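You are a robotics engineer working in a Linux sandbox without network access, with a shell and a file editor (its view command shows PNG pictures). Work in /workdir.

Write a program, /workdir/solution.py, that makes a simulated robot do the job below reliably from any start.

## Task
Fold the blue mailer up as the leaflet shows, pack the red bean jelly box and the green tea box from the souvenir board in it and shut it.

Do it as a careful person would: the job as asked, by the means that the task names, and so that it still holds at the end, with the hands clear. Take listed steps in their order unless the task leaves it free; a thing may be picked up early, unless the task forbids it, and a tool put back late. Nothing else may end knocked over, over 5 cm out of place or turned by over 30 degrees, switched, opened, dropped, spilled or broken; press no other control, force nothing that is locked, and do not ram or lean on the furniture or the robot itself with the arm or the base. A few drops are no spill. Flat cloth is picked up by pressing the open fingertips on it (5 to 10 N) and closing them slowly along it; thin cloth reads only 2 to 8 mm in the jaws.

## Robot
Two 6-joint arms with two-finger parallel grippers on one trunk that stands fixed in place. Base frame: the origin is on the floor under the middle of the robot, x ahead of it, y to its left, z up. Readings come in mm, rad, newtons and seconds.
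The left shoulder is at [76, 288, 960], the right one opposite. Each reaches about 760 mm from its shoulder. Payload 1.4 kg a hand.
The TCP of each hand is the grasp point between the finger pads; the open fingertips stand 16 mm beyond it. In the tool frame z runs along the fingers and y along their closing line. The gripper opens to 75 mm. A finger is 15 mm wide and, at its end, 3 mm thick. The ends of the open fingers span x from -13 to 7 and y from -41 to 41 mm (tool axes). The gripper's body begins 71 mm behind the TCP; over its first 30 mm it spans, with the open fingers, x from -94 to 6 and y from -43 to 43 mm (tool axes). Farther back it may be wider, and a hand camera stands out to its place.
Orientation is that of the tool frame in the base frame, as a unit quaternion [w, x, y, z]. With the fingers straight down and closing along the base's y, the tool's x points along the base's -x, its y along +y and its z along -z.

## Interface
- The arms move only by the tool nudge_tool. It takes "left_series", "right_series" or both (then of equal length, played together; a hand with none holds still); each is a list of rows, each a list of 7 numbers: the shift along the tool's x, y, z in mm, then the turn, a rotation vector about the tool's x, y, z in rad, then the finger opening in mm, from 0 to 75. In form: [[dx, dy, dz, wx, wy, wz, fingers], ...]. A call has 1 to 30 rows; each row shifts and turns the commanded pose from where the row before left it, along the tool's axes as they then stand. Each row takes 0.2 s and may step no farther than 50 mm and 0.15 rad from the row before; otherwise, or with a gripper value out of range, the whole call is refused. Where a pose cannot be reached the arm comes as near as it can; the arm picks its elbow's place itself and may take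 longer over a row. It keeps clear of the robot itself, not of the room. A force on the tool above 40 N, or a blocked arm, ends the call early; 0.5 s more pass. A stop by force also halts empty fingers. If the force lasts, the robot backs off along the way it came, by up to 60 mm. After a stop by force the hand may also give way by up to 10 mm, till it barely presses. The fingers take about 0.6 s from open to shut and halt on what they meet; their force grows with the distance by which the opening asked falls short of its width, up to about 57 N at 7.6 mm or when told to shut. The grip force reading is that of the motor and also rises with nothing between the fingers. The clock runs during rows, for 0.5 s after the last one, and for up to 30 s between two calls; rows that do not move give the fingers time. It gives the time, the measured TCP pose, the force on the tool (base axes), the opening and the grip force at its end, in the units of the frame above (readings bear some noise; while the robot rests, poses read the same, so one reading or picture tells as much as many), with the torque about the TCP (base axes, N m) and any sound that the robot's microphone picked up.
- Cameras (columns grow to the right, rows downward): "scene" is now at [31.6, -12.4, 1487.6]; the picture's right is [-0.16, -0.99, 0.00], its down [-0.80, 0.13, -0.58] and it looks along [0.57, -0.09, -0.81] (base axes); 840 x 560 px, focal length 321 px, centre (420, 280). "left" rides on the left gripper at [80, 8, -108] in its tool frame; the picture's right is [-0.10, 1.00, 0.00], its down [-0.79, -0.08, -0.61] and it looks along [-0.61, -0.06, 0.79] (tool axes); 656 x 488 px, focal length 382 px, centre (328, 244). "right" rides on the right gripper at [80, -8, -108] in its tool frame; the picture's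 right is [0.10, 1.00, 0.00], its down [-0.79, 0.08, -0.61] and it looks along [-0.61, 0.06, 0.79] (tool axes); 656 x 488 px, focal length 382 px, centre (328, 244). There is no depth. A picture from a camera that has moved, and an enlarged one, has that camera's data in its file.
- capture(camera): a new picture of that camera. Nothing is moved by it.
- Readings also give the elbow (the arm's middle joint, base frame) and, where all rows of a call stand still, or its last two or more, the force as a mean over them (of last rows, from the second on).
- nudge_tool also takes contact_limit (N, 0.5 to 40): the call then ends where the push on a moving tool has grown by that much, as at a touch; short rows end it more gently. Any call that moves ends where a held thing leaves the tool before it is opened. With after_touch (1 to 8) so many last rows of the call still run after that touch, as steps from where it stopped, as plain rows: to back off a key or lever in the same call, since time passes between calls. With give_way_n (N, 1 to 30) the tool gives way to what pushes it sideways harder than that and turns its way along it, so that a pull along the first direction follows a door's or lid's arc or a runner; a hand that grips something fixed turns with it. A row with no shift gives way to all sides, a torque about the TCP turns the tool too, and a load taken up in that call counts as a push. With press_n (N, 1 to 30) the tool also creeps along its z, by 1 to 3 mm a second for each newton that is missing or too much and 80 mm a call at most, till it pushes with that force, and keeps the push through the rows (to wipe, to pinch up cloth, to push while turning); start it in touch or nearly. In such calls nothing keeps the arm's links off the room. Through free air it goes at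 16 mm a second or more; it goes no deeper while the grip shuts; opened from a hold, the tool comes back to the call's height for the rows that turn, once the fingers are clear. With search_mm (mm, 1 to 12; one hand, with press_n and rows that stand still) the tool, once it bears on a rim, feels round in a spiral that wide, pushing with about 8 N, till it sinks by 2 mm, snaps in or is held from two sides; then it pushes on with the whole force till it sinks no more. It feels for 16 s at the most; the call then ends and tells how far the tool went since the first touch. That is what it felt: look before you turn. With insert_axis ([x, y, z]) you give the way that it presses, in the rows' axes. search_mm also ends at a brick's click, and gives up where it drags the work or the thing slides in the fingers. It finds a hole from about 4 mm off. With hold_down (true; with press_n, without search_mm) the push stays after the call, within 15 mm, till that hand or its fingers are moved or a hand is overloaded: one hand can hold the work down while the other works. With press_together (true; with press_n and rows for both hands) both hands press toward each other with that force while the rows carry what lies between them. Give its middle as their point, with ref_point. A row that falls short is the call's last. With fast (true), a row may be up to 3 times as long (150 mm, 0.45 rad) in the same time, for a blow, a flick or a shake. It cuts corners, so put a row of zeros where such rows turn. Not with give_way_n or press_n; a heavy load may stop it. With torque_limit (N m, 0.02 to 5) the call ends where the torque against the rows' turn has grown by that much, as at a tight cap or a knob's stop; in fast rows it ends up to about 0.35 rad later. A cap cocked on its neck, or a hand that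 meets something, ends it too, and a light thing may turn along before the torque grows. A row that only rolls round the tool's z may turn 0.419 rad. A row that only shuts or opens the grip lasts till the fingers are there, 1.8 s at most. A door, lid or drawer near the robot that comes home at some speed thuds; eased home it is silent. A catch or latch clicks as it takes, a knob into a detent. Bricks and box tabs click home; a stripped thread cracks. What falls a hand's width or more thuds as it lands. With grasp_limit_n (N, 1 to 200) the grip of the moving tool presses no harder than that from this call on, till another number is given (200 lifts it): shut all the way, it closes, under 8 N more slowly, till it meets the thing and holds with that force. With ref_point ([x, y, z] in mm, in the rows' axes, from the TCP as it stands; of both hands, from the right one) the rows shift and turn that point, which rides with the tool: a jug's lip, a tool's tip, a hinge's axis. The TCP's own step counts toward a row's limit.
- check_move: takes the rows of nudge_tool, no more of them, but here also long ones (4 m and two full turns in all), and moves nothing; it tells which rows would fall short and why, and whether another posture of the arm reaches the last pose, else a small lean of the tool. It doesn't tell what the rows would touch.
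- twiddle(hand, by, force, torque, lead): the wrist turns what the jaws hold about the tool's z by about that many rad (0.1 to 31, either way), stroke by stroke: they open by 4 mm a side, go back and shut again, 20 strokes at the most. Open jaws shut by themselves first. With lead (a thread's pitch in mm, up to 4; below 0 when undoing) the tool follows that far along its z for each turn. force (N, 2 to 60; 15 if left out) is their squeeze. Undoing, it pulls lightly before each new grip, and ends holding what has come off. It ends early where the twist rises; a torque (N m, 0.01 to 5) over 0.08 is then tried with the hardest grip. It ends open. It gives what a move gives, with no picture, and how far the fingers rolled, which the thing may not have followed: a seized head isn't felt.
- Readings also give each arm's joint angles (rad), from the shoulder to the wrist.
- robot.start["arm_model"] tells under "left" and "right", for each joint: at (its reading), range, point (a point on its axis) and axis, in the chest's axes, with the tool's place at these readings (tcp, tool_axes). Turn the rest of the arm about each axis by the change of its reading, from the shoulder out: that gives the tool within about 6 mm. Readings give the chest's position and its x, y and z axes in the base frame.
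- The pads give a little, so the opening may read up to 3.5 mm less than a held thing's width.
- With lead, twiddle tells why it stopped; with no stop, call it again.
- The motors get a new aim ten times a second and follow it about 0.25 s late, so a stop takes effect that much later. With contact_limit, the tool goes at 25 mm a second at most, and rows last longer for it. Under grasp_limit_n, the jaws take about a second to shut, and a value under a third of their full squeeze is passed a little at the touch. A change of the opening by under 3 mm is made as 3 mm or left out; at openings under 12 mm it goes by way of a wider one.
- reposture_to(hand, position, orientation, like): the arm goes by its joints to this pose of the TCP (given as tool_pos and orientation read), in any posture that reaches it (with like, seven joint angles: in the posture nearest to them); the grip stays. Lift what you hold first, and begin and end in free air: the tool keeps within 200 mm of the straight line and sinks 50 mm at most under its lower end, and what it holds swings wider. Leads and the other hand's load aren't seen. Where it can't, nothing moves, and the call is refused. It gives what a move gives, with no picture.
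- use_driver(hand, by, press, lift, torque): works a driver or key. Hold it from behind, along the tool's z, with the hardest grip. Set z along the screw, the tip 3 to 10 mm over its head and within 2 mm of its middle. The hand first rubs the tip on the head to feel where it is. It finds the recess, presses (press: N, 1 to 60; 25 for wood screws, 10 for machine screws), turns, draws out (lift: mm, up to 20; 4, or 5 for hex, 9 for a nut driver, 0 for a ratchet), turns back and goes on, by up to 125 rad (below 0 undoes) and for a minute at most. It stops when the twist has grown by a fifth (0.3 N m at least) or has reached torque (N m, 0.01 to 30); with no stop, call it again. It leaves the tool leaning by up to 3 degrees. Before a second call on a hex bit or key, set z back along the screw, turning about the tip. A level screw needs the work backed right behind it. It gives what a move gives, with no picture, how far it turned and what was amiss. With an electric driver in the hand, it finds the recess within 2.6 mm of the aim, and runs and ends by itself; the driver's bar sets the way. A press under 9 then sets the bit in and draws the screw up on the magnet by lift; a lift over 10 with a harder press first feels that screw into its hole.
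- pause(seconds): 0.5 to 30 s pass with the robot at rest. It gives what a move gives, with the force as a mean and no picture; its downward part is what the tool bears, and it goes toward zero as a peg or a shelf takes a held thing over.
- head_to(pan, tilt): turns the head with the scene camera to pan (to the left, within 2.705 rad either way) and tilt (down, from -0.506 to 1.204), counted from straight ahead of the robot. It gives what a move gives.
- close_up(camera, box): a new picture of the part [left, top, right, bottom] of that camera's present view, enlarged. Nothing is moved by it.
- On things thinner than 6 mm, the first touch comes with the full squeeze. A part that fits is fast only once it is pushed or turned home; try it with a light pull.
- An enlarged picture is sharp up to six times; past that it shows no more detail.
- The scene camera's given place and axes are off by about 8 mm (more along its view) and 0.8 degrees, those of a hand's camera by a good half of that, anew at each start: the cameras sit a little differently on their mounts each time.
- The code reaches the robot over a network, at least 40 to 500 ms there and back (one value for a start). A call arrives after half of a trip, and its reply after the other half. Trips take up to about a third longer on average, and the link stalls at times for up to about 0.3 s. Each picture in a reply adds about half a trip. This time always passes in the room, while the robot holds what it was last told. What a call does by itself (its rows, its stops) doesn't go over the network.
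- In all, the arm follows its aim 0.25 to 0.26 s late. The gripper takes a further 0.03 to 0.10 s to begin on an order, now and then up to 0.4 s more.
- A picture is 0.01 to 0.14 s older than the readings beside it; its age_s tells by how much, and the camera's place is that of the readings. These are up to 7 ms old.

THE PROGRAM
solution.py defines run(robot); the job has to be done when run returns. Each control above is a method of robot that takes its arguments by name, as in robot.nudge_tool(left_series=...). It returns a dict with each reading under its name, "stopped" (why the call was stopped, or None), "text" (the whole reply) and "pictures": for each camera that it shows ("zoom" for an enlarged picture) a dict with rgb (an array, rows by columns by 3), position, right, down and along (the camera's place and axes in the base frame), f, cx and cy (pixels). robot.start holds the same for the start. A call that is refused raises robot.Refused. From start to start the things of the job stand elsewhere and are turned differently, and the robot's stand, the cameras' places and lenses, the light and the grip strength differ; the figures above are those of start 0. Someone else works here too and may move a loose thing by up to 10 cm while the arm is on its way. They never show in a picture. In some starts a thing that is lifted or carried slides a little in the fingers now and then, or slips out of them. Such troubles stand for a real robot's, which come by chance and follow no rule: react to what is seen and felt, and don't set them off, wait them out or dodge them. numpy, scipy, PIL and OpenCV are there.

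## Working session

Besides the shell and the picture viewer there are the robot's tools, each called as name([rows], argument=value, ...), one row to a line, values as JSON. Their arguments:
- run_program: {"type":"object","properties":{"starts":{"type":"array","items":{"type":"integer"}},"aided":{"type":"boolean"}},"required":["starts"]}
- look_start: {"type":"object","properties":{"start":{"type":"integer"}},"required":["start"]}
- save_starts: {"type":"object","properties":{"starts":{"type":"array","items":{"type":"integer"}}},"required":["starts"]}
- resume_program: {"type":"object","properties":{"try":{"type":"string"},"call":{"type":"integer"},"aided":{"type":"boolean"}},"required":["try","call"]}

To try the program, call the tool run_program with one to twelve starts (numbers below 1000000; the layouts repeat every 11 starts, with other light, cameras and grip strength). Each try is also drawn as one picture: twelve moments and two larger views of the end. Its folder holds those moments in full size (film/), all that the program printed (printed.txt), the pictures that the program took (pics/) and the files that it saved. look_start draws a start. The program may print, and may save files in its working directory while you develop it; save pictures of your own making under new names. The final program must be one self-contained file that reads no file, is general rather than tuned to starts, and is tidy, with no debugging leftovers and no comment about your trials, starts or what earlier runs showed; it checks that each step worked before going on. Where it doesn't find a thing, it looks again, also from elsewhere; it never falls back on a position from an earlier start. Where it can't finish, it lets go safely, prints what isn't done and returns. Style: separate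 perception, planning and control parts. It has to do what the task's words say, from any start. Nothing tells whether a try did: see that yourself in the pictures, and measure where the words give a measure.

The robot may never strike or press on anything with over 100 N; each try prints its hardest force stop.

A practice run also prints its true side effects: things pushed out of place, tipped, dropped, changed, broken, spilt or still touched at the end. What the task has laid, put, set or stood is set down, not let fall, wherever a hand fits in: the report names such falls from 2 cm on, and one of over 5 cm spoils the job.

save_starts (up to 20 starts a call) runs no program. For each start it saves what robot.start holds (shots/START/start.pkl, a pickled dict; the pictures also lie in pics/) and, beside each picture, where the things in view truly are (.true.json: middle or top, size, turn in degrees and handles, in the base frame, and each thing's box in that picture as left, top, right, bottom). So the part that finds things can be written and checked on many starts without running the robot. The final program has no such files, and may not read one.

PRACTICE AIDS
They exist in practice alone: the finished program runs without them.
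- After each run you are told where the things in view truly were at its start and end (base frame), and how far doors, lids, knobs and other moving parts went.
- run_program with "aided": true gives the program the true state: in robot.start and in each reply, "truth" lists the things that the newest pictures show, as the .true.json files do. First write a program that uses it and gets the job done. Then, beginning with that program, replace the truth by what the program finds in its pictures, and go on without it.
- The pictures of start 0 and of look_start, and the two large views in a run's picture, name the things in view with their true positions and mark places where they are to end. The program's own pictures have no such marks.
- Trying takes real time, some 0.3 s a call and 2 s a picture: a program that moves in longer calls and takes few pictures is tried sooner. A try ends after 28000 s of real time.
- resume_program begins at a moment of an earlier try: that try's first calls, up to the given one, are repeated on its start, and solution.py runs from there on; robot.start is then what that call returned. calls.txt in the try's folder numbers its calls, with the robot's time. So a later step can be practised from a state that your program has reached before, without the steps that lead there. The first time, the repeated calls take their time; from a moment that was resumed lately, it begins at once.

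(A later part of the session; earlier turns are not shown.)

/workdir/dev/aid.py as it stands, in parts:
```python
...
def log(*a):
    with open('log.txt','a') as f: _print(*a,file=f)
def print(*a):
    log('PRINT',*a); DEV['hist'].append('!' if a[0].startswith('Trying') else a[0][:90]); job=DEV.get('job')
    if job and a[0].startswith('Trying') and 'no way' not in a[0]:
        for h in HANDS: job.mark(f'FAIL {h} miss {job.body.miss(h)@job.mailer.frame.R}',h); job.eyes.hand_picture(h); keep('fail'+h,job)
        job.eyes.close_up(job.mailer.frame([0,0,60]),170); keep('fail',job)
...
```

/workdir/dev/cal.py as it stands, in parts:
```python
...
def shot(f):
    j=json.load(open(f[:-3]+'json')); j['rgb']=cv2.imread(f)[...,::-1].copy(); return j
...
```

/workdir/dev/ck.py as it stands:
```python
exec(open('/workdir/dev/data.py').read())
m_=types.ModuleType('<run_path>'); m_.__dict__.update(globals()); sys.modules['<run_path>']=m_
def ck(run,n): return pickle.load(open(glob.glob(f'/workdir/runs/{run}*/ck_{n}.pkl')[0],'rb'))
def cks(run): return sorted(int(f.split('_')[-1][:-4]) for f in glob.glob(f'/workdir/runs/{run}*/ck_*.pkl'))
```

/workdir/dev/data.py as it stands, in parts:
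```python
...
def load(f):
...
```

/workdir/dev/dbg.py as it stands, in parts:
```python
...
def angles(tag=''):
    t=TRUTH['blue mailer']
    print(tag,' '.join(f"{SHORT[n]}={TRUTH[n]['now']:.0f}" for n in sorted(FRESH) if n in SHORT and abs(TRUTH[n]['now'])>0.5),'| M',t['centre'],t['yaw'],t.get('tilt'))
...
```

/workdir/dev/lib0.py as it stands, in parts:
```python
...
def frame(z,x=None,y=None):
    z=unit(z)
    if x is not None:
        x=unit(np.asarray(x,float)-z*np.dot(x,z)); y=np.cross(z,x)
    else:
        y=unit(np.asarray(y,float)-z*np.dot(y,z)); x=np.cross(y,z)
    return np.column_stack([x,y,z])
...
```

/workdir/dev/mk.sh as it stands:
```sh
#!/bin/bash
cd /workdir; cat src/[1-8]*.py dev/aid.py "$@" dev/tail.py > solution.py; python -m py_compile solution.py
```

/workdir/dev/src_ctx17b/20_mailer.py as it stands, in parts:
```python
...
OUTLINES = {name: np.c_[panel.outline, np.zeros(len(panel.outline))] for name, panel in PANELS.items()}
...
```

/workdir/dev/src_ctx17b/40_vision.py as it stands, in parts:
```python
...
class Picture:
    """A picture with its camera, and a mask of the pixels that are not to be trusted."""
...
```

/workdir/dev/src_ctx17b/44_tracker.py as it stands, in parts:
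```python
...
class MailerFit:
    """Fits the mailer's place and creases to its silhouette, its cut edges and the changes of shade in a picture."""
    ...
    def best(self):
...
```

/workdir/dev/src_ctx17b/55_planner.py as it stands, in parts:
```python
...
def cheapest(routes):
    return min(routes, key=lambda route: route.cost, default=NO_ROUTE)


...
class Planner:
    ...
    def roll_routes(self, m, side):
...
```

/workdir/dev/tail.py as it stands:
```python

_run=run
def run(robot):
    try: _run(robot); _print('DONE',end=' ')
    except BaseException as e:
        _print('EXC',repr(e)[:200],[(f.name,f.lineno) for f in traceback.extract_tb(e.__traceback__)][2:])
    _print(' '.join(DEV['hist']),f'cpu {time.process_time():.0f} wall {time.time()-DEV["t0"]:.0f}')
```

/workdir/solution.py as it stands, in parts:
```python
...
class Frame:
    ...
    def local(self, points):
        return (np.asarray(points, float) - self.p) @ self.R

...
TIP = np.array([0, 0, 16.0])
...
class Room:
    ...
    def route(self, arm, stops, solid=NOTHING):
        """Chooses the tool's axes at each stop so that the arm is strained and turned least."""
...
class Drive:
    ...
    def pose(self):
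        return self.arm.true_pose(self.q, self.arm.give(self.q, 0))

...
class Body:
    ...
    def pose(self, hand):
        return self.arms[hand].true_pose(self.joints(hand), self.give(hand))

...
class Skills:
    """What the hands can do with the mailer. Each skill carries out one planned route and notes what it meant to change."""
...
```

View /workdir/tmp/m.png

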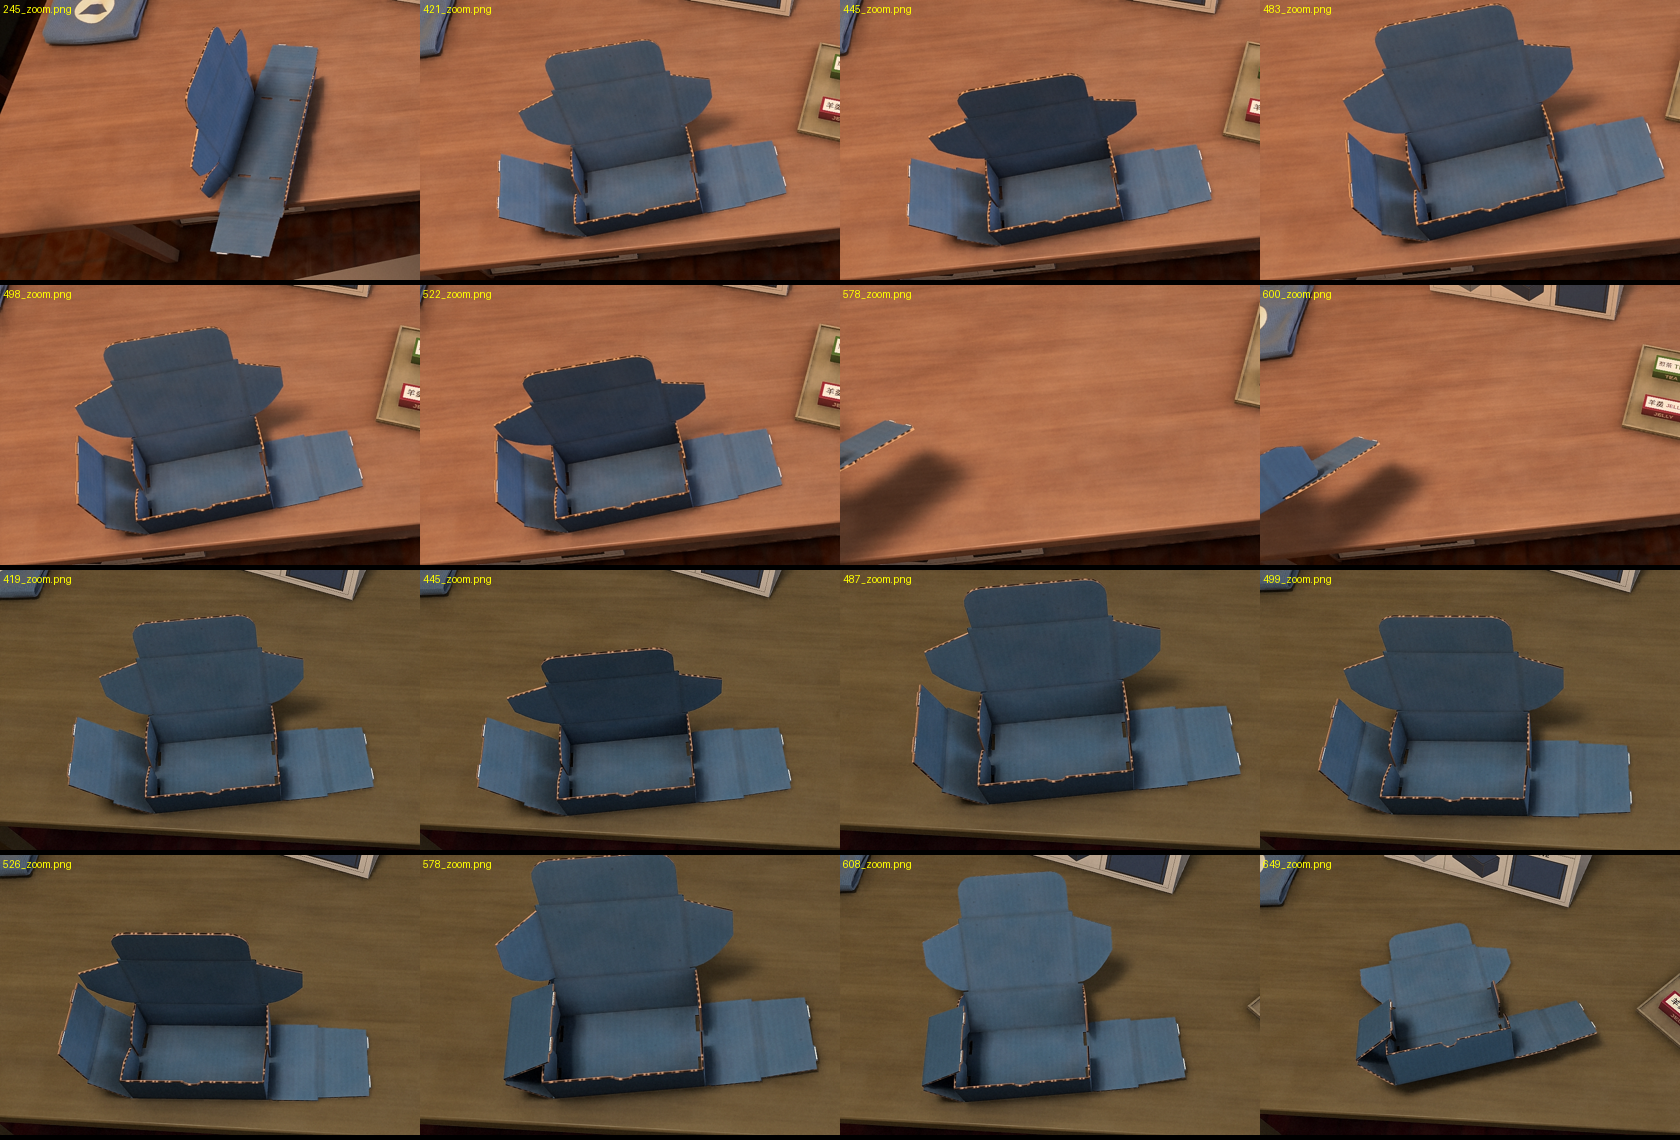

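```bash
cd /workdir && cat dev/verify.py | head -40; sed -n 1,44p src/46_eyes.py; sed -n 1,40p src/40_vision.py; cat runs/097_start4004/pics/445_zoom.json; sed -n '405,441p' runs/097_start4004/calls.txt | awk '{printf "%s:%s:%s ",$1,$2,substr($4,1,3)}'; python dev/sag.py | tail -32 | cut -c1-200
```

```text
import sys,glob,os
from PIL import Image, ImageDraw
run=sys.argv[1]
ds=sorted(glob.glob(f'runs/{run}_*'))
W,H=270,180
im=Image.new('RGB',(W*6,H*((len(ds)+1)//2)))
for k,d in enumerate(ds):
    z=sorted(glob.glob(d+'/pics/*_zoom.png'),key=lambda p:int(os.path.basename(p).split('_')[0]))
    n=[int(os.path.basename(p).split('_')[0]) for p in z]
    first=[i for i in range(len(n)) if i==0 or n[i]-n[i-1]>3]
    multi=[i for i in first if i+1<len(n) and n[i+1]-n[i]<=3]
    for j,i in enumerate((multi[-1],first[-2],first[-1])):
        p=Image.open(z[i]).convert('RGB').crop((150,70,690,430+60)).resize((W,H)); ImageDraw.Draw(p).text((3,3),d.split('start')[1]+' '+str(n[i]),fill=(255,255,0))
        im.paste(p,(((k%2)*3+j)*W,(k//2)*H))
im.save(f'/tmp/v{run}.png')
USUAL_TABLE = 740.0         # a first guess at the height of a table, until the blank has been seen on it
GLOBE = np.array([unit(v) for v in product((-1, 0, 1), repeat=3) if any(v)])


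class Eyes:
    """Takes pictures, each with its camera where it truly stands and the robot's own parts masked."""

    def __init__(self, body):
        self.body = body
        self.askew = Frame()                # the scene camera's true frame in its given one
        self.head = self.home = tuple(body.reply["head pan, tilt"])
        self.whole = None

    def _scene(self, shot):
        picture = Picture(shot)
        picture.camera = picture.camera @ self.askew
        for hand, arm in self.body.arms.items():
            pose = self.body.pose(hand)
            links = [centre + GLOBE * 55 for centre in arm.postures(pose.p[None], pose.R[None])[2][0]]
            picture.hide(links + [arm.foot + GLOBE * 90] + [pose(hull) for hull in hand_hulls(self.body.opening(hand))], 6)
        return picture

    def scene_picture(self):
        self.whole = self._scene(self.body.note(self.body.robot.capture(camera="scene"))["pictures"]["scene"])
        return self.whole

    def look_round(self):
        """Scene pictures with the head as usual, then turned other ways."""
        for head in (self.home, (0.3, 1.0), (-0.3, 1.0), (0.7, 0.9), (-0.7, 0.9)):
            if head != self.head:
                self.head = head
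                self.body.note(self.body.robot.head_to(pan=head[0], tilt=head[1]))
                self.body.pause(1)
            yield self.scene_picture()

    def close_up(self, points, margin):
        """The part of the scene camera's view that holds these points, enlarged."""
        size = np.array(self.whole.hidden.shape[::-1])
        uv = self.whole.project((np.reshape(points, (-1, 1, 3)) + GLOBE * margin).reshape(-1, 3))
        half = size * np.clip((np.ptp(uv, axis=0) / size).max(), 1 / 6, 1) / 2
        middle = np.clip((uv.min(0) + uv.max(0)) / 2, half, size - half)
        box = [int(v) for v in (*(middle - half), *(middle + half))]
        return self._scene(self.body.note(self.body.robot.close_up(camera="scene", box=box))["pictures"]["zoom"])

# ---------------------------------------------------------------------------
# Perception
# ---------------------------------------------------------------------------
class Picture:
    """A picture with its camera, and a mask of the pixels that are not to be trusted."""

    def __init__(self, shot):
        self.rgb = cv2.GaussianBlur(shot["rgb"].astype(np.float32), (0, 0), 0.8)
        axes = Rotation.from_matrix(np.column_stack([shot["right"], shot["down"], shot["along"]])).as_matrix()
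        self.camera = Frame(shot["position"], axes)
        self.f = shot["f"]
        self.centre = np.array([shot["cx"], shot["cy"]]) - 0.5
        self.hidden = np.zeros(self.rgb.shape[:2], np.uint8)

    def project(self, points, camera=None):
        d = (camera or self.camera).local(points)
        return self.centre + self.f * d[..., :2] / np.maximum(d[..., 2:], 1)

    def holds(self, uv):
        h, w = self.hidden.shape
        return (uv[..., 0] > 1) & (uv[..., 0] < w - 2) & (uv[..., 1] > 1) & (uv[..., 1] < h - 2)

    def shows(self, uv):
        return self.holds(uv) & (sample(self.hidden, uv) == 0)

    def mask(self, hulls):
        mask = np.zeros_like(self.hidden)
        for hull in hulls:
            if self.camera.local(hull)[:, 2].max() > 1:
                cv2.fillConvexPoly(mask, cv2.convexHull(self.project(hull).round().astype(np.int32)), 255)
        return mask

    def hide(self, hulls, grow):
        self.hidden |= cv2.dilate(self.mask(hulls), np.ones((2 * grow + 1, 2 * grow + 1), np.uint8))


def sample(image, uv):
    if not uv.size:
        return np.zeros(uv.shape[:-1] + image.shape[2:])
    flat = uv.reshape(len(uv), -1, 2).astype(np.float32)
{"position": [24.6, -15.2, 1480.8], "right": [-0.2099, -0.9777, 0.0], "down": [-0.845, 0.1814, -0.503], "along": [0.4918, -0.1056, -0.8643], "f": 1073.5, "cx": 672.5, "cy": 339.7, "age_s": 0.038}405:876.4:nud 406:878.0:nud 407:878.9:nud 408:880.6:nud 409:881.7:nud 410:882.8:nud 411:884.2:nud 412:886.9:nud 413:888.6:nud 414:889.5:nud 415:890.4:nud 416:891.5:nud 417:892.4:nud 418:894.5:nud 419:895.4:nud 420:896.3:nud 421:897.8:nud 422:898.8:nud 423:899.7:nud 424:901.0:nud 425:901.9:nud 426:903.5:nud 427:904.4:nud 428:905.3:nud 429:907.2:nud 430:908.1:nud 431:909.0:nud 432:910.1:nud 433:911.4:nud 434:913.8:nud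 435:915.0:nud 436:916.3:nud 437:918.3:nud 438:921.9:nud 439:927.6:nud 440:927.9:cap 441:928.2:clo 091_3001 F78 B89(17N 148) u71 rollLl[b88 f79] click rollRr[b88 f88] click
091_3002 F77 B86(14N 147) u71 u85 u85 rollLl[b85 f81] click rollRr[b89 f88] click
091_3003 F80 B88(11N 148) u69 rollLl[b88 f83] click rollRr[b88 f88] click
091_3004 F80 B88(14N 148) u71 rollLl[b88 f83] click rollRr[b88 f88] click
091_3005 F79 B89(14N 148) u72 rollLl[b89 f81] click rollRr[b89 f88] STOP click
091_3006 F83 B92(13N 149) u76 rollLl[b91 f84] click rollRr[b91 f88] click
091_3007 F80 B88(13N 148) u73 rollLl[b88 f83] click rollRr[b88 f88] click
091_3008 F86 B88(12N 148) u73 rollLl[b89 f84] click rollRr[b89 f88] STOP click
091_3009 F79 B89(10N 148) u73 rollLl[b88 f81] click rollRr[b88 f88] click
091_3012 F78 B83(12N 147) u67 u76 u82 rollLl[b82 f76] u82 rollLl[b82 f80] STOP u82 rollLl[b82 f80] STOP STOP
092_2000 F78 B84(10N 148) B88(13N 148) u70 u85 rollLl[b88 f80] click rollRr[b88 f88] click
092_3012 F77 B85(9N 148) B85(13N 148) B85(19N 144) u73 u83 rollLl[b87 f81] click rollRr[b87 f88] click
092_3013 F79 B88(14N 148) u73 rollLl[b88 f81] click STOP rollRr[b88 f88] rollRr[b88 f88] click
092_3014 F82 B91(12N 150) u74 rollLl[b91 f85] STOP rollLl[b88 f84] click STOP rollRr[b88 f88] STOP rollRr[b88 f88] STOP click
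092_3015 F80 B88(6N 148) u74 rollLl[b88 f83] u88 rollLl[b88 f83] STOP click rollRr[b88 f88] STOP rollRr[b88 f88] click
092_3016 F79 B87(12N 148) u71 rollLl[b87 f83] STOP u87 rollLl[b87 f84] click rollRr[b87 f88] rollRr[b87 f88] rollRr[b87 f88] STOP rollRr[b87 f88] rollRr[b87 f88] STOP rollRr[b87 f88] STOP STOP rollRr[
092_3017 F80 B87(13N 148) u75 rollLl[b88 f82] STOP rollLl[b88 f82] STOP rollLl[b88 f82] STOP STOP rollLl[b88 f82] STOP STOP STOP rollLl[b88 f82] STOP STOP STOP rollLl[b88 f82] STOP rollLl[b88 f82] STO
092_3023 F81 B86(9N 148) B89(10N 147) u76 u85 rollLl[b88 f83] STOP rollLl[b88 f88] rollLl[b88 f83] click rollRr[b88 f88] click STOP
093_3016 F79 B91(13N 150) u77 rollLl[b91 f82] rollLl[b91 f82] rollLl[b91 f82] rollLl[b91 f82] rollLl[b91 f82] rollLl[b91 f82] rollLl[b91 f82]
093_3017 F80 B89(12N 149) u78 rollLl[b91 f82] click STOP rollRr[b91 f88] click STOP
093_3018 F79 B88(11N 148) u74 rollLl[b87 f83] u84 rollLl[b87 f83] rollLl[b87 f83] rollLl[b87 f83] rollLl[b87 f83] rollLl[b87 f83] rollLl[b87 f83]
093_3019 F82 B89(13N 147) u73 rollLl[b88 f82] click STOP rollRr[b88 f88] STOP rollRl[b88 f88] rollRl[b88 f88] rollRl[b88 f88] rollRl[b88 f88] rollRl[b88 f88] rollRl[b88 f88]
093_3022 F80 B91(13N 149) u77 rollLl[b89 f81] STOP rollLl[b89 f88] rollLl[b89 f88] rollLl[b89 f88] rollLl[b89 f88] rollLl[b89 f88] rollLl[b89 f88]
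093_3024 F79 B88(14N 147) u72 rollLl[b91 f80] STOP rollLl[b91 f88] rollLl[b91 f88] rollLl[b91 f88] rollLl[b91 f88] rollLl[b91 f88] rollLl[b91 f88]
094_3016 F78 B90(13N 149) u75 rollLl[b91 f83] rollLl[b87 f83] click rollRr[b87 f88] rollRr[b87 f88] STOP click
094_3017 F80 B89(11N 148) u76 rollLl[b89 f83] STOP rollLl[b89 f83] click rollRr[b89 f88] STOP rollRr[b89 f88] click STOP
094_3018 F78 B89(14N 148) u76 rollLl[b88 f83] click STOP rollRr[b88 f88] STOP
094_3022 F80 B91(11N 148) u73 rollLl[b89 f82] STOP rollLl[b89 f88] click rollRr[b89 f88] STOP rollRr[b89 f88] click
094_3023 F80 B86(10N 149) B89(12N 147) u70 u83 rollLl[b88 f80] STOP rollLl[b88 f88] click rollRr[b88 f88] STOP rollRr[b88 f88] STOP click
094_3024 F81 B89(12N 148) u74 rollLl[b91 f83] STOP rollLl[b91 f88] click rollRr[b91 f88] STOP rollRr[b91 f88] STOP click STOP
095_3018 rollRr[bNone fNone] STOP rollRr[b89 f88] click
096_3018 rollRr[bNone fNone] STOP rollRl[b89 f88] rollRr[b89 f88] STOP click
```

```bash
cd /workdir && cat > dev/e49.py <<'E'
DEV['marks']=False; DEV['cap']=3000
_m0=Skills.mark
def _m1(self,tag,hand=None,name=None,pic=False): return _m0(self,tag,hand,name,DEV['marks'])
Skills.mark=_m1
_roll=Skills.roll_side
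def _r(self,route,side):
    DEV['marks']=True; log('  ROUTE',[self.mailer.frame.local(a.pose(TIP)).round().astype(int).tolist() for a in route.aims],'z',route.aims[4].pose.R[:,2]@self.mailer.frame.R*10,'x',route.aims[4].pose.R[:,0]@self.mailer.frame.R*10)
    try: _roll(self,route,side)
    finally: DEV['marks']=False; DEV['cap']=0
Skills.roll_side=_r
E
bash dev/mk.sh dev/e49.py; python -m py_compile solution.py
```

```text
(no output)
```

run_program(starts=[4004,4007], aided=true)

```text
start 4004: the program ran to its end; ended at 907 s after 463 calls; force stops 0; side effects: none; picture: runs/098_start4004/film.png
truly, at the start (base frame, mm): blue mailer middle [442.0, 122.0, 744.0], turned -74.0 degrees; red bean jelly box middle [491.0, -261.0, 760.0], turned -116.0 degrees; blue mailer inside top [446.0, 123.0, 746.0], turned -74.0 degrees; green tea box middle [579.0, -303.0, 759.0], turned -116.0 degrees; blue mailer front wall middle [357.0, 97.0, 744.0], turned to 0.0 degrees (shut 90.0, open 0.0); blue mailer left front ear middle [326.0, 208.0, 744.0], turned to -0.0 degrees (shut 90.0, open 0.0); blue mailer left outer wall middle [407.0, 243.0, 744.0], turned to -0.0 degrees (shut 90.0, open 0.0); blue mailer right front ear middle [390.0, -13.0, 744.0], turned to -0.0 degrees (shut 90.0, open 0.0); blue mailer left wall top middle [397.0, 277.0, 744.0], turned to 0.0 degrees (shut 90.0, open 0.0); blue mailer left inner wall middle [387.0, 311.0, 744.0], turned to 0.0 degrees (shut 90.0, open 0.0); blue mailer right outer wall middle [477.0, 1.0, 744.0], turned to -0.0 degrees (shut 90.0, open 0.0); blue mailer back wall middle [528.0, 147.0, 744.0], turned to -0.0 degrees (shut 90.0, open 0.0); blue mailer left back ear middle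 [494.0, 257.0, 744.0], turned to 0.0 degrees (shut 90.0, open 0.0); blue mailer right wall top middle [487.0, -33.0, 744.0], turned to 0.0 degrees (shut 90.0, open 0.0); blue mailer right back ear middle [558.0, 36.0, 744.0], turned to 0.0 degrees (shut 90.0, open 0.0); blue mailer right inner wall middle [497.0, -67.0, 744.0], turned to 0.0 degrees (shut 90.0, open 0.0)
truly, at the end (base frame, mm): blue mailer middle [406.0, 95.0, 744.0], turned -96.0 degrees; red bean jelly box middle [491.0, -261.0, 760.0], turned -116.0 degrees; blue mailer inside top [410.0, 95.0, 746.0], turned -96.0 degrees; green tea box middle [579.0, -303.0, 759.0], turned -116.0 degrees; blue mailer left lid wing middle [476.0, 195.0, 864.0], turned to 0.3 degrees (shut 90.0, open 0.0); blue mailer left wall top middle [415.0, 185.0, 810.0], turned to 81.4 degrees (shut 90.0, open 0.0); blue mailer left front ear middle [382.0, 188.0, 776.0], turned to 89.5 degrees (shut 90.0, open 0.0); blue mailer left outer wall middle [415.0, 188.0, 777.0], turned to 89.6 degrees (shut 90.0, open 0.0); blue mailer left inner wall middle [414.0, 181.0, 778.0], turned to 97.9 degrees (shut 90.0, open 0.0); souvenir board middle [537.0, -283.0, 748.0], turned -116.0 degrees; blue mailer tuck flap middle [465.0, 90.0, 948.0], turned to 4.4 degrees (shut 90.0, open 0.0); blue mailer front wall middle [349.0, 101.0, 776.0], turned to 87.8 degrees (shut 90.0, open 0.0)
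truly, parts that move: blue mailer front wall turns from 90 (shut) to 0 (open) degrees: 0 at the start, 0 to 139.2 on the way, 87.8 at the end; blue mailer left front ear turns from 90 (shut) to 0 (open) degrees: -0 at the start, -6.5 to 152.2 on the way, 89.5 at the end; blue mailer left outer wall turns from 90 (shut) to 0 (open) degrees: -0 at the start, -0 to 90.4 on the way, 89.6 at the end; blue mailer right front ear turns from 90 (shut) to 0 (open) degrees: -0 at the start, -6.5 to 152.6 on the way, 90.6 at the end; blue mailer left wall top turns from 90 (shut) to 0 (open) degrees: 0 at the start, -0.1 to 98 on the way, 81.4 at the end; blue mailer left inner wall turns from 90 (shut) to 0 (open) degrees: 0 at the start, 0 to 107.7 on the way, 97.9 at the end; blue mailer right outer wall turns from 90 (shut) to 0 (open) degrees: -0 at the start, -0.1 to 2.6 on the way, 0.1 at the end; blue mailer back wall turns from 90 (shut) to 0 (open) degrees: -0 at the start, -0 to 148.7 on the way, 88 at the end
EXC Halt() [('run', 2561), ('work', 2541), ('g', 2679), ('<lambda>', 2695), ('checkpoint', 2701)]
rais-front ~ rais-tuck lift-lid fold-the fold-the ~ fold-bearL fold-bearR fold-fearL fold-fearR rais-L ~ set-back roll-L cpu 82 wall 1287

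start 4007: the program ran to its end; ended at 943 s after 485 calls; force stops 0; side effects: none; picture: runs/098_start4007/film.png
truly, at the start (base frame, mm): blue mailer middle [460.0, 40.0, 743.0], turned -128.0 degrees; red bean jelly box middle [440.0, -352.0, 758.0], turned -147.0 degrees; blue mailer inside top [463.0, 37.0, 744.0], turned -128.0 degrees; green tea box middle [492.0, -430.0, 757.0], turned -147.0 degrees; blue mailer left front ear middle [462.0, 184.0, 743.0], turned to -0.0 degrees (shut 90.0, open 0.0); blue mailer front wall middle [390.0, 94.0, 743.0], turned to 0.0 degrees (shut 90.0, open 0.0); souvenir board middle [467.0, -393.0, 746.0], turned -147.0 degrees; blue mailer left inner wall middle [582.0, 195.0, 743.0], turned to 0.0 degrees (shut 90.0, open 0.0); blue mailer left wall top middle [560.0, 167.0, 743.0], turned to 0.0 degrees (shut 90.0, open 0.0); blue mailer left outer wall middle [538.0, 139.0, 743.0], turned to -0.0 degrees (shut 90.0, open 0.0)
truly, at the end (base frame, mm): blue mailer middle [420.0, 90.0, 743.0], turned -98.0 degrees; red bean jelly box middle [440.0, -352.0, 758.0], turned -147.0 degrees; blue mailer inside top [424.0, 89.0, 744.0], turned -98.0 degrees; green tea box middle [492.0, -430.0, 757.0], turned -147.0 degrees; souvenir board middle [467.0, -393.0, 746.0], turned -147.0 degrees; blue mailer left wall top middle [432.0, 179.0, 808.0], turned to 81.3 degrees (shut 90.0, open 0.0); blue mailer left front ear middle [400.0, 184.0, 775.0], turned to 89.5 degrees (shut 90.0, open 0.0); blue mailer left lid wing middle [494.0, 186.0, 863.0], turned to 0.6 degrees (shut 90.0, open 0.0); blue mailer left outer wall middle [433.0, 182.0, 775.0], turned to 89.6 degrees (shut 90.0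, open 0.0); blue mailer left inner wall middle [432.0, 175.0, 777.0], turned to 98.0 degrees (shut 90.0, open 0.0)
truly, parts that move: blue mailer left front ear turns from 90 (shut) to 0 (open) degrees: -0 at the start, -13.3 to 152.1 on the way, 89.5 at the end; blue mailer front wall turns from 90 (shut) to 0 (open) degrees: 0 at the start, 0 to 142.7 on the way, 87.4 at the end; blue mailer left inner wall turns from 90 (shut) to 0 (open) degrees: 0 at the start, 0 to 107.2 on the way, 98 at the end; blue mailer left wall top turns from 90 (shut) to 0 (open) degrees: 0 at the start, 0 to 98.9 on the way, 81.3 at the end; blue mailer left outer wall turns from 90 (shut) to 0 (open) degrees: -0 at the start, -0.2 to 90.4 on the way, 89.6 at the end; blue mailer right front ear turns from 90 (shut) to 0 (open) degrees: -0 at the start, -13.3 to 151.6 on the way, 89.9 at the end; blue mailer left back ear turns from 90 (shut) to 0 (open) degrees: 0 at the start, -41.3 to 142.4 on the way, 89.5 at the end; blue mailer back wall turns from 90 (shut) to 0 (open) degrees: -0 at the start, -0 to 151.4 on the way, 87.9 at the end
EXC Halt() [('run', 2561), ('work', 2541), ('g', 2679), ('<lambda>', 2695), ('checkpoint', 2701)]
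rais-front ~ rais-tuck ~ lift-lid fold-the fold-the ~ fold-bearL fold-bearR fold-fearL fold-fearR rais-L ~ set-back roll-L cpu 97 wall 1363
```

```bash
cd /workdir && cp dev/sol_090.py solution.py; python dev/sag.py | tail -2; for s in 4004 4007; do grep READY runs/098_start$s/log.txt; grep -E "^SAW" runs/098_start$s/log.txt | cut -c1-150; sed -n '/STEP roll the side/,$p' runs/098_start$s/log.txt | cut -c1-260; done
```

```text
098_4004 F80 B89(11N 148) u72 rollLl[b91 f83] click
098_4007 F82 B90(15N 148) u75 rollLl[b90 f85] click
READY [10.2 -0.5  3.9] [0. 0. 0.] 0.38 98.1
SAW #62 0.83 x=452 y=121 yaw=-74 
SAW #79 0.81 front=22 
SAW #97 0.89 front=38 x=473 y=147 yaw=-25 
SAW #113 0.89 tuck=19 y=145 
SAW #138 0.94 back=66 fearR=-3 tuck=7 wingL=3 y=149 
SAW #161 0.94 back=62 bearL=3 fearR=0 front=80 x=487 y=170 yaw=-29 
SAW #189 0.95 back=89 bearL=-14 bearR=-15 
SAW #202 0.87 back=83 lid=3 tuck=3 x=423 y=101 yaw=-89 
SAW #233 0.92 back=76 bearL=85 wingL=-2 
SAW #267 0.88 back=68 bearR=87 
SAW #299 0.88 fearL=85 front=75 wingR=-3 
SAW #330 0.87 fearR=91 wingL=-5 
SAW #355 0.82 back=72 front=83 outerL=50 y=98 ERR wingL-7
SAW #367 0.84 x=411 yaw=-95 ERR wingL-6
SAW #396 0.86 back=91 x=415 ERR wingL-7
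SAW #463 0.76 bearL=90 fearL=90 front=88 innerL=96 outerL=90 topL=83 y=95 
STEP roll the side wall L: left 5.0 5.0 #396 t=830
  ROUTE [[-200, -6, 77], [-187, -6, 89], [-134, -6, 120], [-98, -6, 118], [-80, -6, 101], [-71, -6, 75], [-70, -6, 49], [-72, -6, 35], [-77, -6, 24], [-81, -6, 17], [-93, -6, 14], [-93, -6, 90]] z [ 2.2  5.3 -8.2] x [ 1.4 -8.5 -5.1]
  take #402 [ 22 -62  41] g18/0 F6,3 back=89 bearL=85 bearR=87 fearL=85 fearR=91 front=83 gw=-116 gx=579 gy=-303 gz=759 outerL=47 rw=-116 rx=491 ry=-261 rz=760 x=404 y=97 yaw=-95
  take #405 [ 21 -63  42] g2/57 F4,3 front=85
  take #408 [ 22 -57  42] g2/57 F6,4 x=407
  roll_side #417 [-186   -8   89] g0/38 F2,14 back=87 front=88
  roll_side #420 [-133   -8  118] g20/0 F3,13 bearL=88 fearL=88 innerL=2 outerL=76 topL=3
  roll_side #423 [-100   -8  118] g45/0 F5,13 bearL=90 fearL=90 innerL=10 outerL=90 topL=11
  roll_side #426 [-80  -7 100] g62/0 F4,14 innerL=14 topL=38
  roll_side #429 [-69  -6  74] g72/1 F4,13 topL=66
  roll_side #432 [-73  -6  47] g69/0 F5,13 innerL=16 outerL=87 topL=94
  roll_side #437 [-73  -9  32] g61/1 F3,14 innerL=28 outerL=88 topL=98
  roll_side #440 [-76  -8  23] g49/0 F5,13 innerL=43
  roll_side #443 [-79  -9  17] g35/1 F5,13 innerL=56
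  squeeze #446 [-91  -7  15] g8/56 F13,12 innerL=108 outerL=90 topL=72 x=409
  SOUND 449 click, click
  squeeze #449 [-92  -8   5] g9/5 F21,12 innerL=99 topL=81
  roll_side #453 [-94  -6  91] g30/0 F4,12 
SAW #463 0.76 bearL=90 fearL=90 front=88 innerL=96 outerL=90 topL=83 y=95 
READY [10.3  5.8  0.4] [-0.3  0.5  0. ] 0.79 96.7
SAW #57 0.94 x=470 y=46 yaw=-127 
SAW #76 0.95 front=22 
SAW #92 0.89 front=28 x=478 y=146 yaw=-30 
SAW #109 0.90 tuck=16 x=472 y=141 
SAW #121 0.97 front=31 x=449 y=58 yaw=-21 
SAW #146 0.96 back=65 tuck=4 x=455 y=68 
SAW #170 0.96 back=61 bearL=3 front=82 x=468 y=87 yaw=-24 
SAW #194 0.85 back=90 bearL=-21 bearR=-21 front=79 
SAW #206 0.96 back=84 x=424 y=72 yaw=-89 
SAW #241 0.97 back=79 bearL=84 
SAW #277 0.95 back=75 bearR=82 tuck=2 
SAW #308 0.96 fearL=89 
SAW #337 0.94 fearR=91 
SAW #371 0.94 front=85 outerL=51 
SAW #386 0.96 y=98 yaw=-97 
SAW #408 0.95 back=90 bearL=87 lid=3 x=426 
SAW #485 0.82 bearL=90 front=88 innerL=96 lid=-1 outerL=90 topL=83 wingL=-4 
STEP roll the side wall L: left 5.0 5.0 #408 t=858
  ROUTE [[-198, -6, 80], [-184, -6, 91], [-134, -6, 120], [-98, -6, 118], [-80, -6, 101], [-71, -6, 75], [-70, -6, 49], [-72, -6, 35], [-77, -6, 24], [-81, -6, 17], [-93, -6, 14], [-93, -6, 90]] z [ 2.2  5.3 -8.2] x [ 1.4 -8.5 -5.1]
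  take #415 [ 22 -61  42] g17/0 F5,3 back=91 bearL=87 bearR=82 fearL=90 fearR=90 front=85 gw=-147 gx=492 gy=-430 gz=757 outerL=49 rw=-147 rx=440 ry=-352 rz=758 x=417 y=91 yaw=-97
  take #418 [ 20 -62  43] g2/55 F2,3 
  take #421 [ 21 -60  42] g2/55 F4,3 
  roll_side #432 [-184   -7   94] g0/42 F5,13 front=87 x=419
  roll_side #435 [-131   -8  121] g20/0 F4,13 back=89 innerL=2 outerL=77 topL=2
  roll_side #438 [-98  -9 118] g45/0 F3,13 bearL=90 innerL=10 outerL=90 topL=12
  roll_side #441 [-78  -8 101] g62/0 F4,13 innerL=14 topL=39
  roll_side #444 [-67  -7  74] g72/0 F4,13 topL=68
  roll_side #448 [-72  -8  46] g69/0 F1,12 innerL=19 outerL=87 topL=93
  roll_side #452 [-69  -7  33] g61/1 F3,14 innerL=29 topL=96
  roll_side #455 [-76  -6  24] g48/0 F3,14 innerL=44 outerL=90 topL=99
  roll_side #458 [-79  -7  16] g35/0 F5,13 innerL=55
  squeeze #461 [-92  -5  16] g9/39 F14,12 innerL=107 topL=73
  squeeze #464 [-94  -8  11] g9/39 F31,12 
  squeeze #468 [-86 -13  13] g35/0 F4,13 innerL=101 topL=78
  SOUND 471 click, click
  squeeze #471 [-91  -9   7] g8/56 F11,12 innerL=99 topL=81
  roll_side #475 [-95  -5  89] g30/0 F4,12 
SAW #485 0.82 bearL=90 front=88 innerL=96 lid=-1 outerL=90 topL=83 wingL=-4 
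```

```bash
cd /workdir && cat > /tmp/f.py <<'E'
exec(open('/workdir/dev/ck.py').read())
import json
from PIL import Image
for s,n,pics in ((4004,355,(421,445,483,498,522)),(4007,371,(419,445,487,499,526,578))):
    job,T,G=ck(f'098_start{s}',n); m=job.mailer
    for k in pics:
        f=f'/workdir/runs/097_start{s}/pics/{k}_zoom'; shot=json.load(open(f+'.json')); shot['rgb']=np.array(Image.open(f+'.png').convert('RGB'))
        p=Picture(shot); p.camera=p.camera@job.eyes.askew
        for _ in range(2): m,share=MailerFit(p,[m]).best()
        w=m.frame.local(m.panels['wingL'](OUTLINES['wingL']))
        print(s,k,round(share,2),m.frame.p[:2].round(),' '.join(f'{a}={v:.1f}' for a,v in m.angles.items() if a[-1]!='R' or 'ear' in a),'wing y',w[[0,3,5],1])
        if k==445:
            r=cheapest(job.plan.roll_routes(m,-1)); print('   route',r.cost,[m.frame.local(a.pose(TIP)).round().astype(int).tolist() for a in r.aims[:4]],r.aims[4].pose.R[:,2]@m.frame.R*10)
print()
R=[]
for d in sorted(glob.glob('/workdir/runs/08[5-9]_*')+glob.glob('/workdir/runs/09[1-8]_*')):
    try: L=open(d+'/log.txt').read()
    except: continue
    for n in re.findall(r'STEP roll the side wall L: .*#(\d+) t=\d+\n(?!  SLIDE)',L)[:1]:
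        try: job,T,G=pickle.load(open(f'{d}/ck_{n}.pkl','rb'))
        except Exception: continue
        m=job.mailer; w=m.frame.local(m.panels['wingL'](OUTLINES['wingL']))
        R.append((round(w[3,1],1),d[-13:],[round(m.angles[k],1) for k in('back','lid','wingL')],[T.get(k,{}).get('now') for k in('back wall','lid','left lid wing')]))
for r in sorted(R)[:14]: print(*r)
print(len(R))
E
python /tmp/f.py
```

```text
4004 421 0.84 [424.  99.] front=83.3 back=77.9 lid=0.8 tuck=0.8 fearR=90.8 bearR=86.6 fearL=90.6 bearL=88.9 outerL=50.4 topL=-0.0 innerL=-0.0 wingL=-4.5 wing y [90.5 79.2 73.7]
4004 445 0.89 [424.  99.] front=83.4 back=91.2 lid=4.5 tuck=-1.0 fearR=91.8 bearR=86.0 fearL=90.4 bearL=88.9 outerL=50.4 topL=-0.0 innerL=-0.0 wingL=-2.3 wing y [44.7 53.8 54.9]
   route 5.815175140069591 [[-198, 5, 81], [-184, 5, 92], [-134, 5, 120], [-98, 5, 119]] [ 2.   6.4 -7.4]
4004 483 0.82 [431.  80.] front=83.6 back=79.7 lid=2.0 tuck=-1.9 fearR=91.0 bearR=86.7 fearL=90.3 bearL=88.7 outerL=69.0 topL=-0.0 innerL=-0.0 wingL=0.7 wing y [83.  71.9 69.3]
4004 498 0.83 [424. 101.] front=83.5 back=79.9 lid=2.0 tuck=-1.9 fearR=90.8 bearR=86.4 fearL=90.9 bearL=88.8 outerL=69.2 topL=-0.0 innerL=-0.0 wingL=0.7 wing y [82.4 71.5 69. ]
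4004 522 0.83 [424. 102.] front=83.4 back=92.7 lid=1.8 tuck=-1.5 fearR=90.9 bearR=85.8 fearL=90.9 bearL=89.2 outerL=69.3 topL=-0.0 innerL=-0.0 wingL=0.7 wing y [45.4 50.6 52.4]
4007 419 0.95 [421.  67.] front=86.6 back=78.3 lid=2.0 tuck=1.9 fearR=89.8 bearR=88.2 fearL=89.2 bearL=85.5 outerL=50.8 topL=0.0 innerL=0.0 wingL=-0.6 wing y [87.3 75.2 71.6]
4007 445 0.94 [421.  68.] front=86.4 back=93.3 lid=0.5 tuck=2.7 fearR=89.7 bearR=87.9 fearL=89.3 bearL=88.0 outerL=50.2 topL=0.0 innerL=0.0 wingL=-2.1 wing y [46.  52.4 52.9]
   route 5.815184833274947 [[-198, 5, 81], [-184, 5, 92], [-134, 5, 120], [-98, 5, 119]] [ 2.   6.4 -7.4]
4007 487 0.87 [431.  55.] front=86.5 back=81.2 lid=0.5 tuck=2.0 fearR=89.6 bearR=87.8 fearL=89.3 bearL=85.6 outerL=66.5 topL=0.0 innerL=0.0 wingL=0.9 wing y [81.6 70.2 67.6]
4007 499 0.85 [425.  95.] front=86.2 back=81.1 lid=0.5 tuck=2.7 fearR=89.8 bearR=88.3 fearL=89.7 bearL=85.6 outerL=66.7 topL=0.0 innerL=0.0 wingL=2.3 wing y [81.7 69.2 67.2]
4007 526 0.87 [427.  94.] front=85.9 back=93.2 lid=0.5 tuck=3.1 fearR=90.0 bearR=88.1 fearL=89.6 bearL=87.9 outerL=66.2 topL=0.0 innerL=0.0 wingL=3.6 wing y [46.2 48.3 50.9]
4007 578 0.89 [431.  78.] front=82.7 back=74.2 lid=0.8 tuck=4.5 fearR=89.2 bearR=87.6 fearL=86.9 bearL=48.7 outerL=49.5 topL=47.9 innerL=54.7 wingL=36.5 wing y [100.5  57.8  64.7]

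53.9 091_start3006 [np.float64(91.3), np.float64(2.2), np.float64(-0.9)] [92.1, -0.3, 0.7]
54.1 s/088_start69 [np.float64(91.0), np.float64(2.4), np.float64(-0.7)] [92.4, -0.4, 0.3]
54.4 s/088_start66 [np.float64(90.9), np.float64(3.4), np.float64(-1.7)] [91.6, 1.3, 0.3]
54.5 092_start3014 [np.float64(90.8), np.float64(4.1), np.float64(-2.0)] [91.3, 1.4, 0.6]
54.6 /089_start117 [np.float64(90.7), np.float64(5.0), np.float64(-2.5)] [92.3, 1.3, 0.4]
54.7 s/087_start57 [np.float64(90.2), np.float64(4.0), np.float64(-0.8)] [90.9, 1.5, 0.5]
54.7 s/089_start79 [np.float64(92.1), np.float64(3.4), np.float64(-4.7)] [91.8, 1.6, 0.1]
54.8 s/086_start44 [np.float64(90.7), np.float64(4.0), np.float64(-2.0)] [91.4, 1.3, 0.5]
55.2 093_start3016 [np.float64(90.8), np.float64(4.1), np.float64(-2.9)] [91.7, 1.4, 0.1]
55.2 098_start4007 [np.float64(90.0), np.float64(3.1), np.float64(-0.5)] [90.7, 1.3, 0.6]
55.3 s/085_start36 [np.float64(89.8), np.float64(3.2), np.float64(-0.3)] [90.5, 1.4, 0.9]
55.5 s/087_start58 [np.float64(89.7), np.float64(3.9), np.float64(-0.8)] [90.7, 1.4, 0.6]
56.1 s/087_start55 [np.float64(90.0), np.float64(3.4), np.float64(-2.0)] [90.5, 1.4, 0.2]
56.1 s/088_start75 [np.float64(89.2), np.float64(4.2), np.float64(-0.7)] [90.2, 1.5, 0.6]
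88
```

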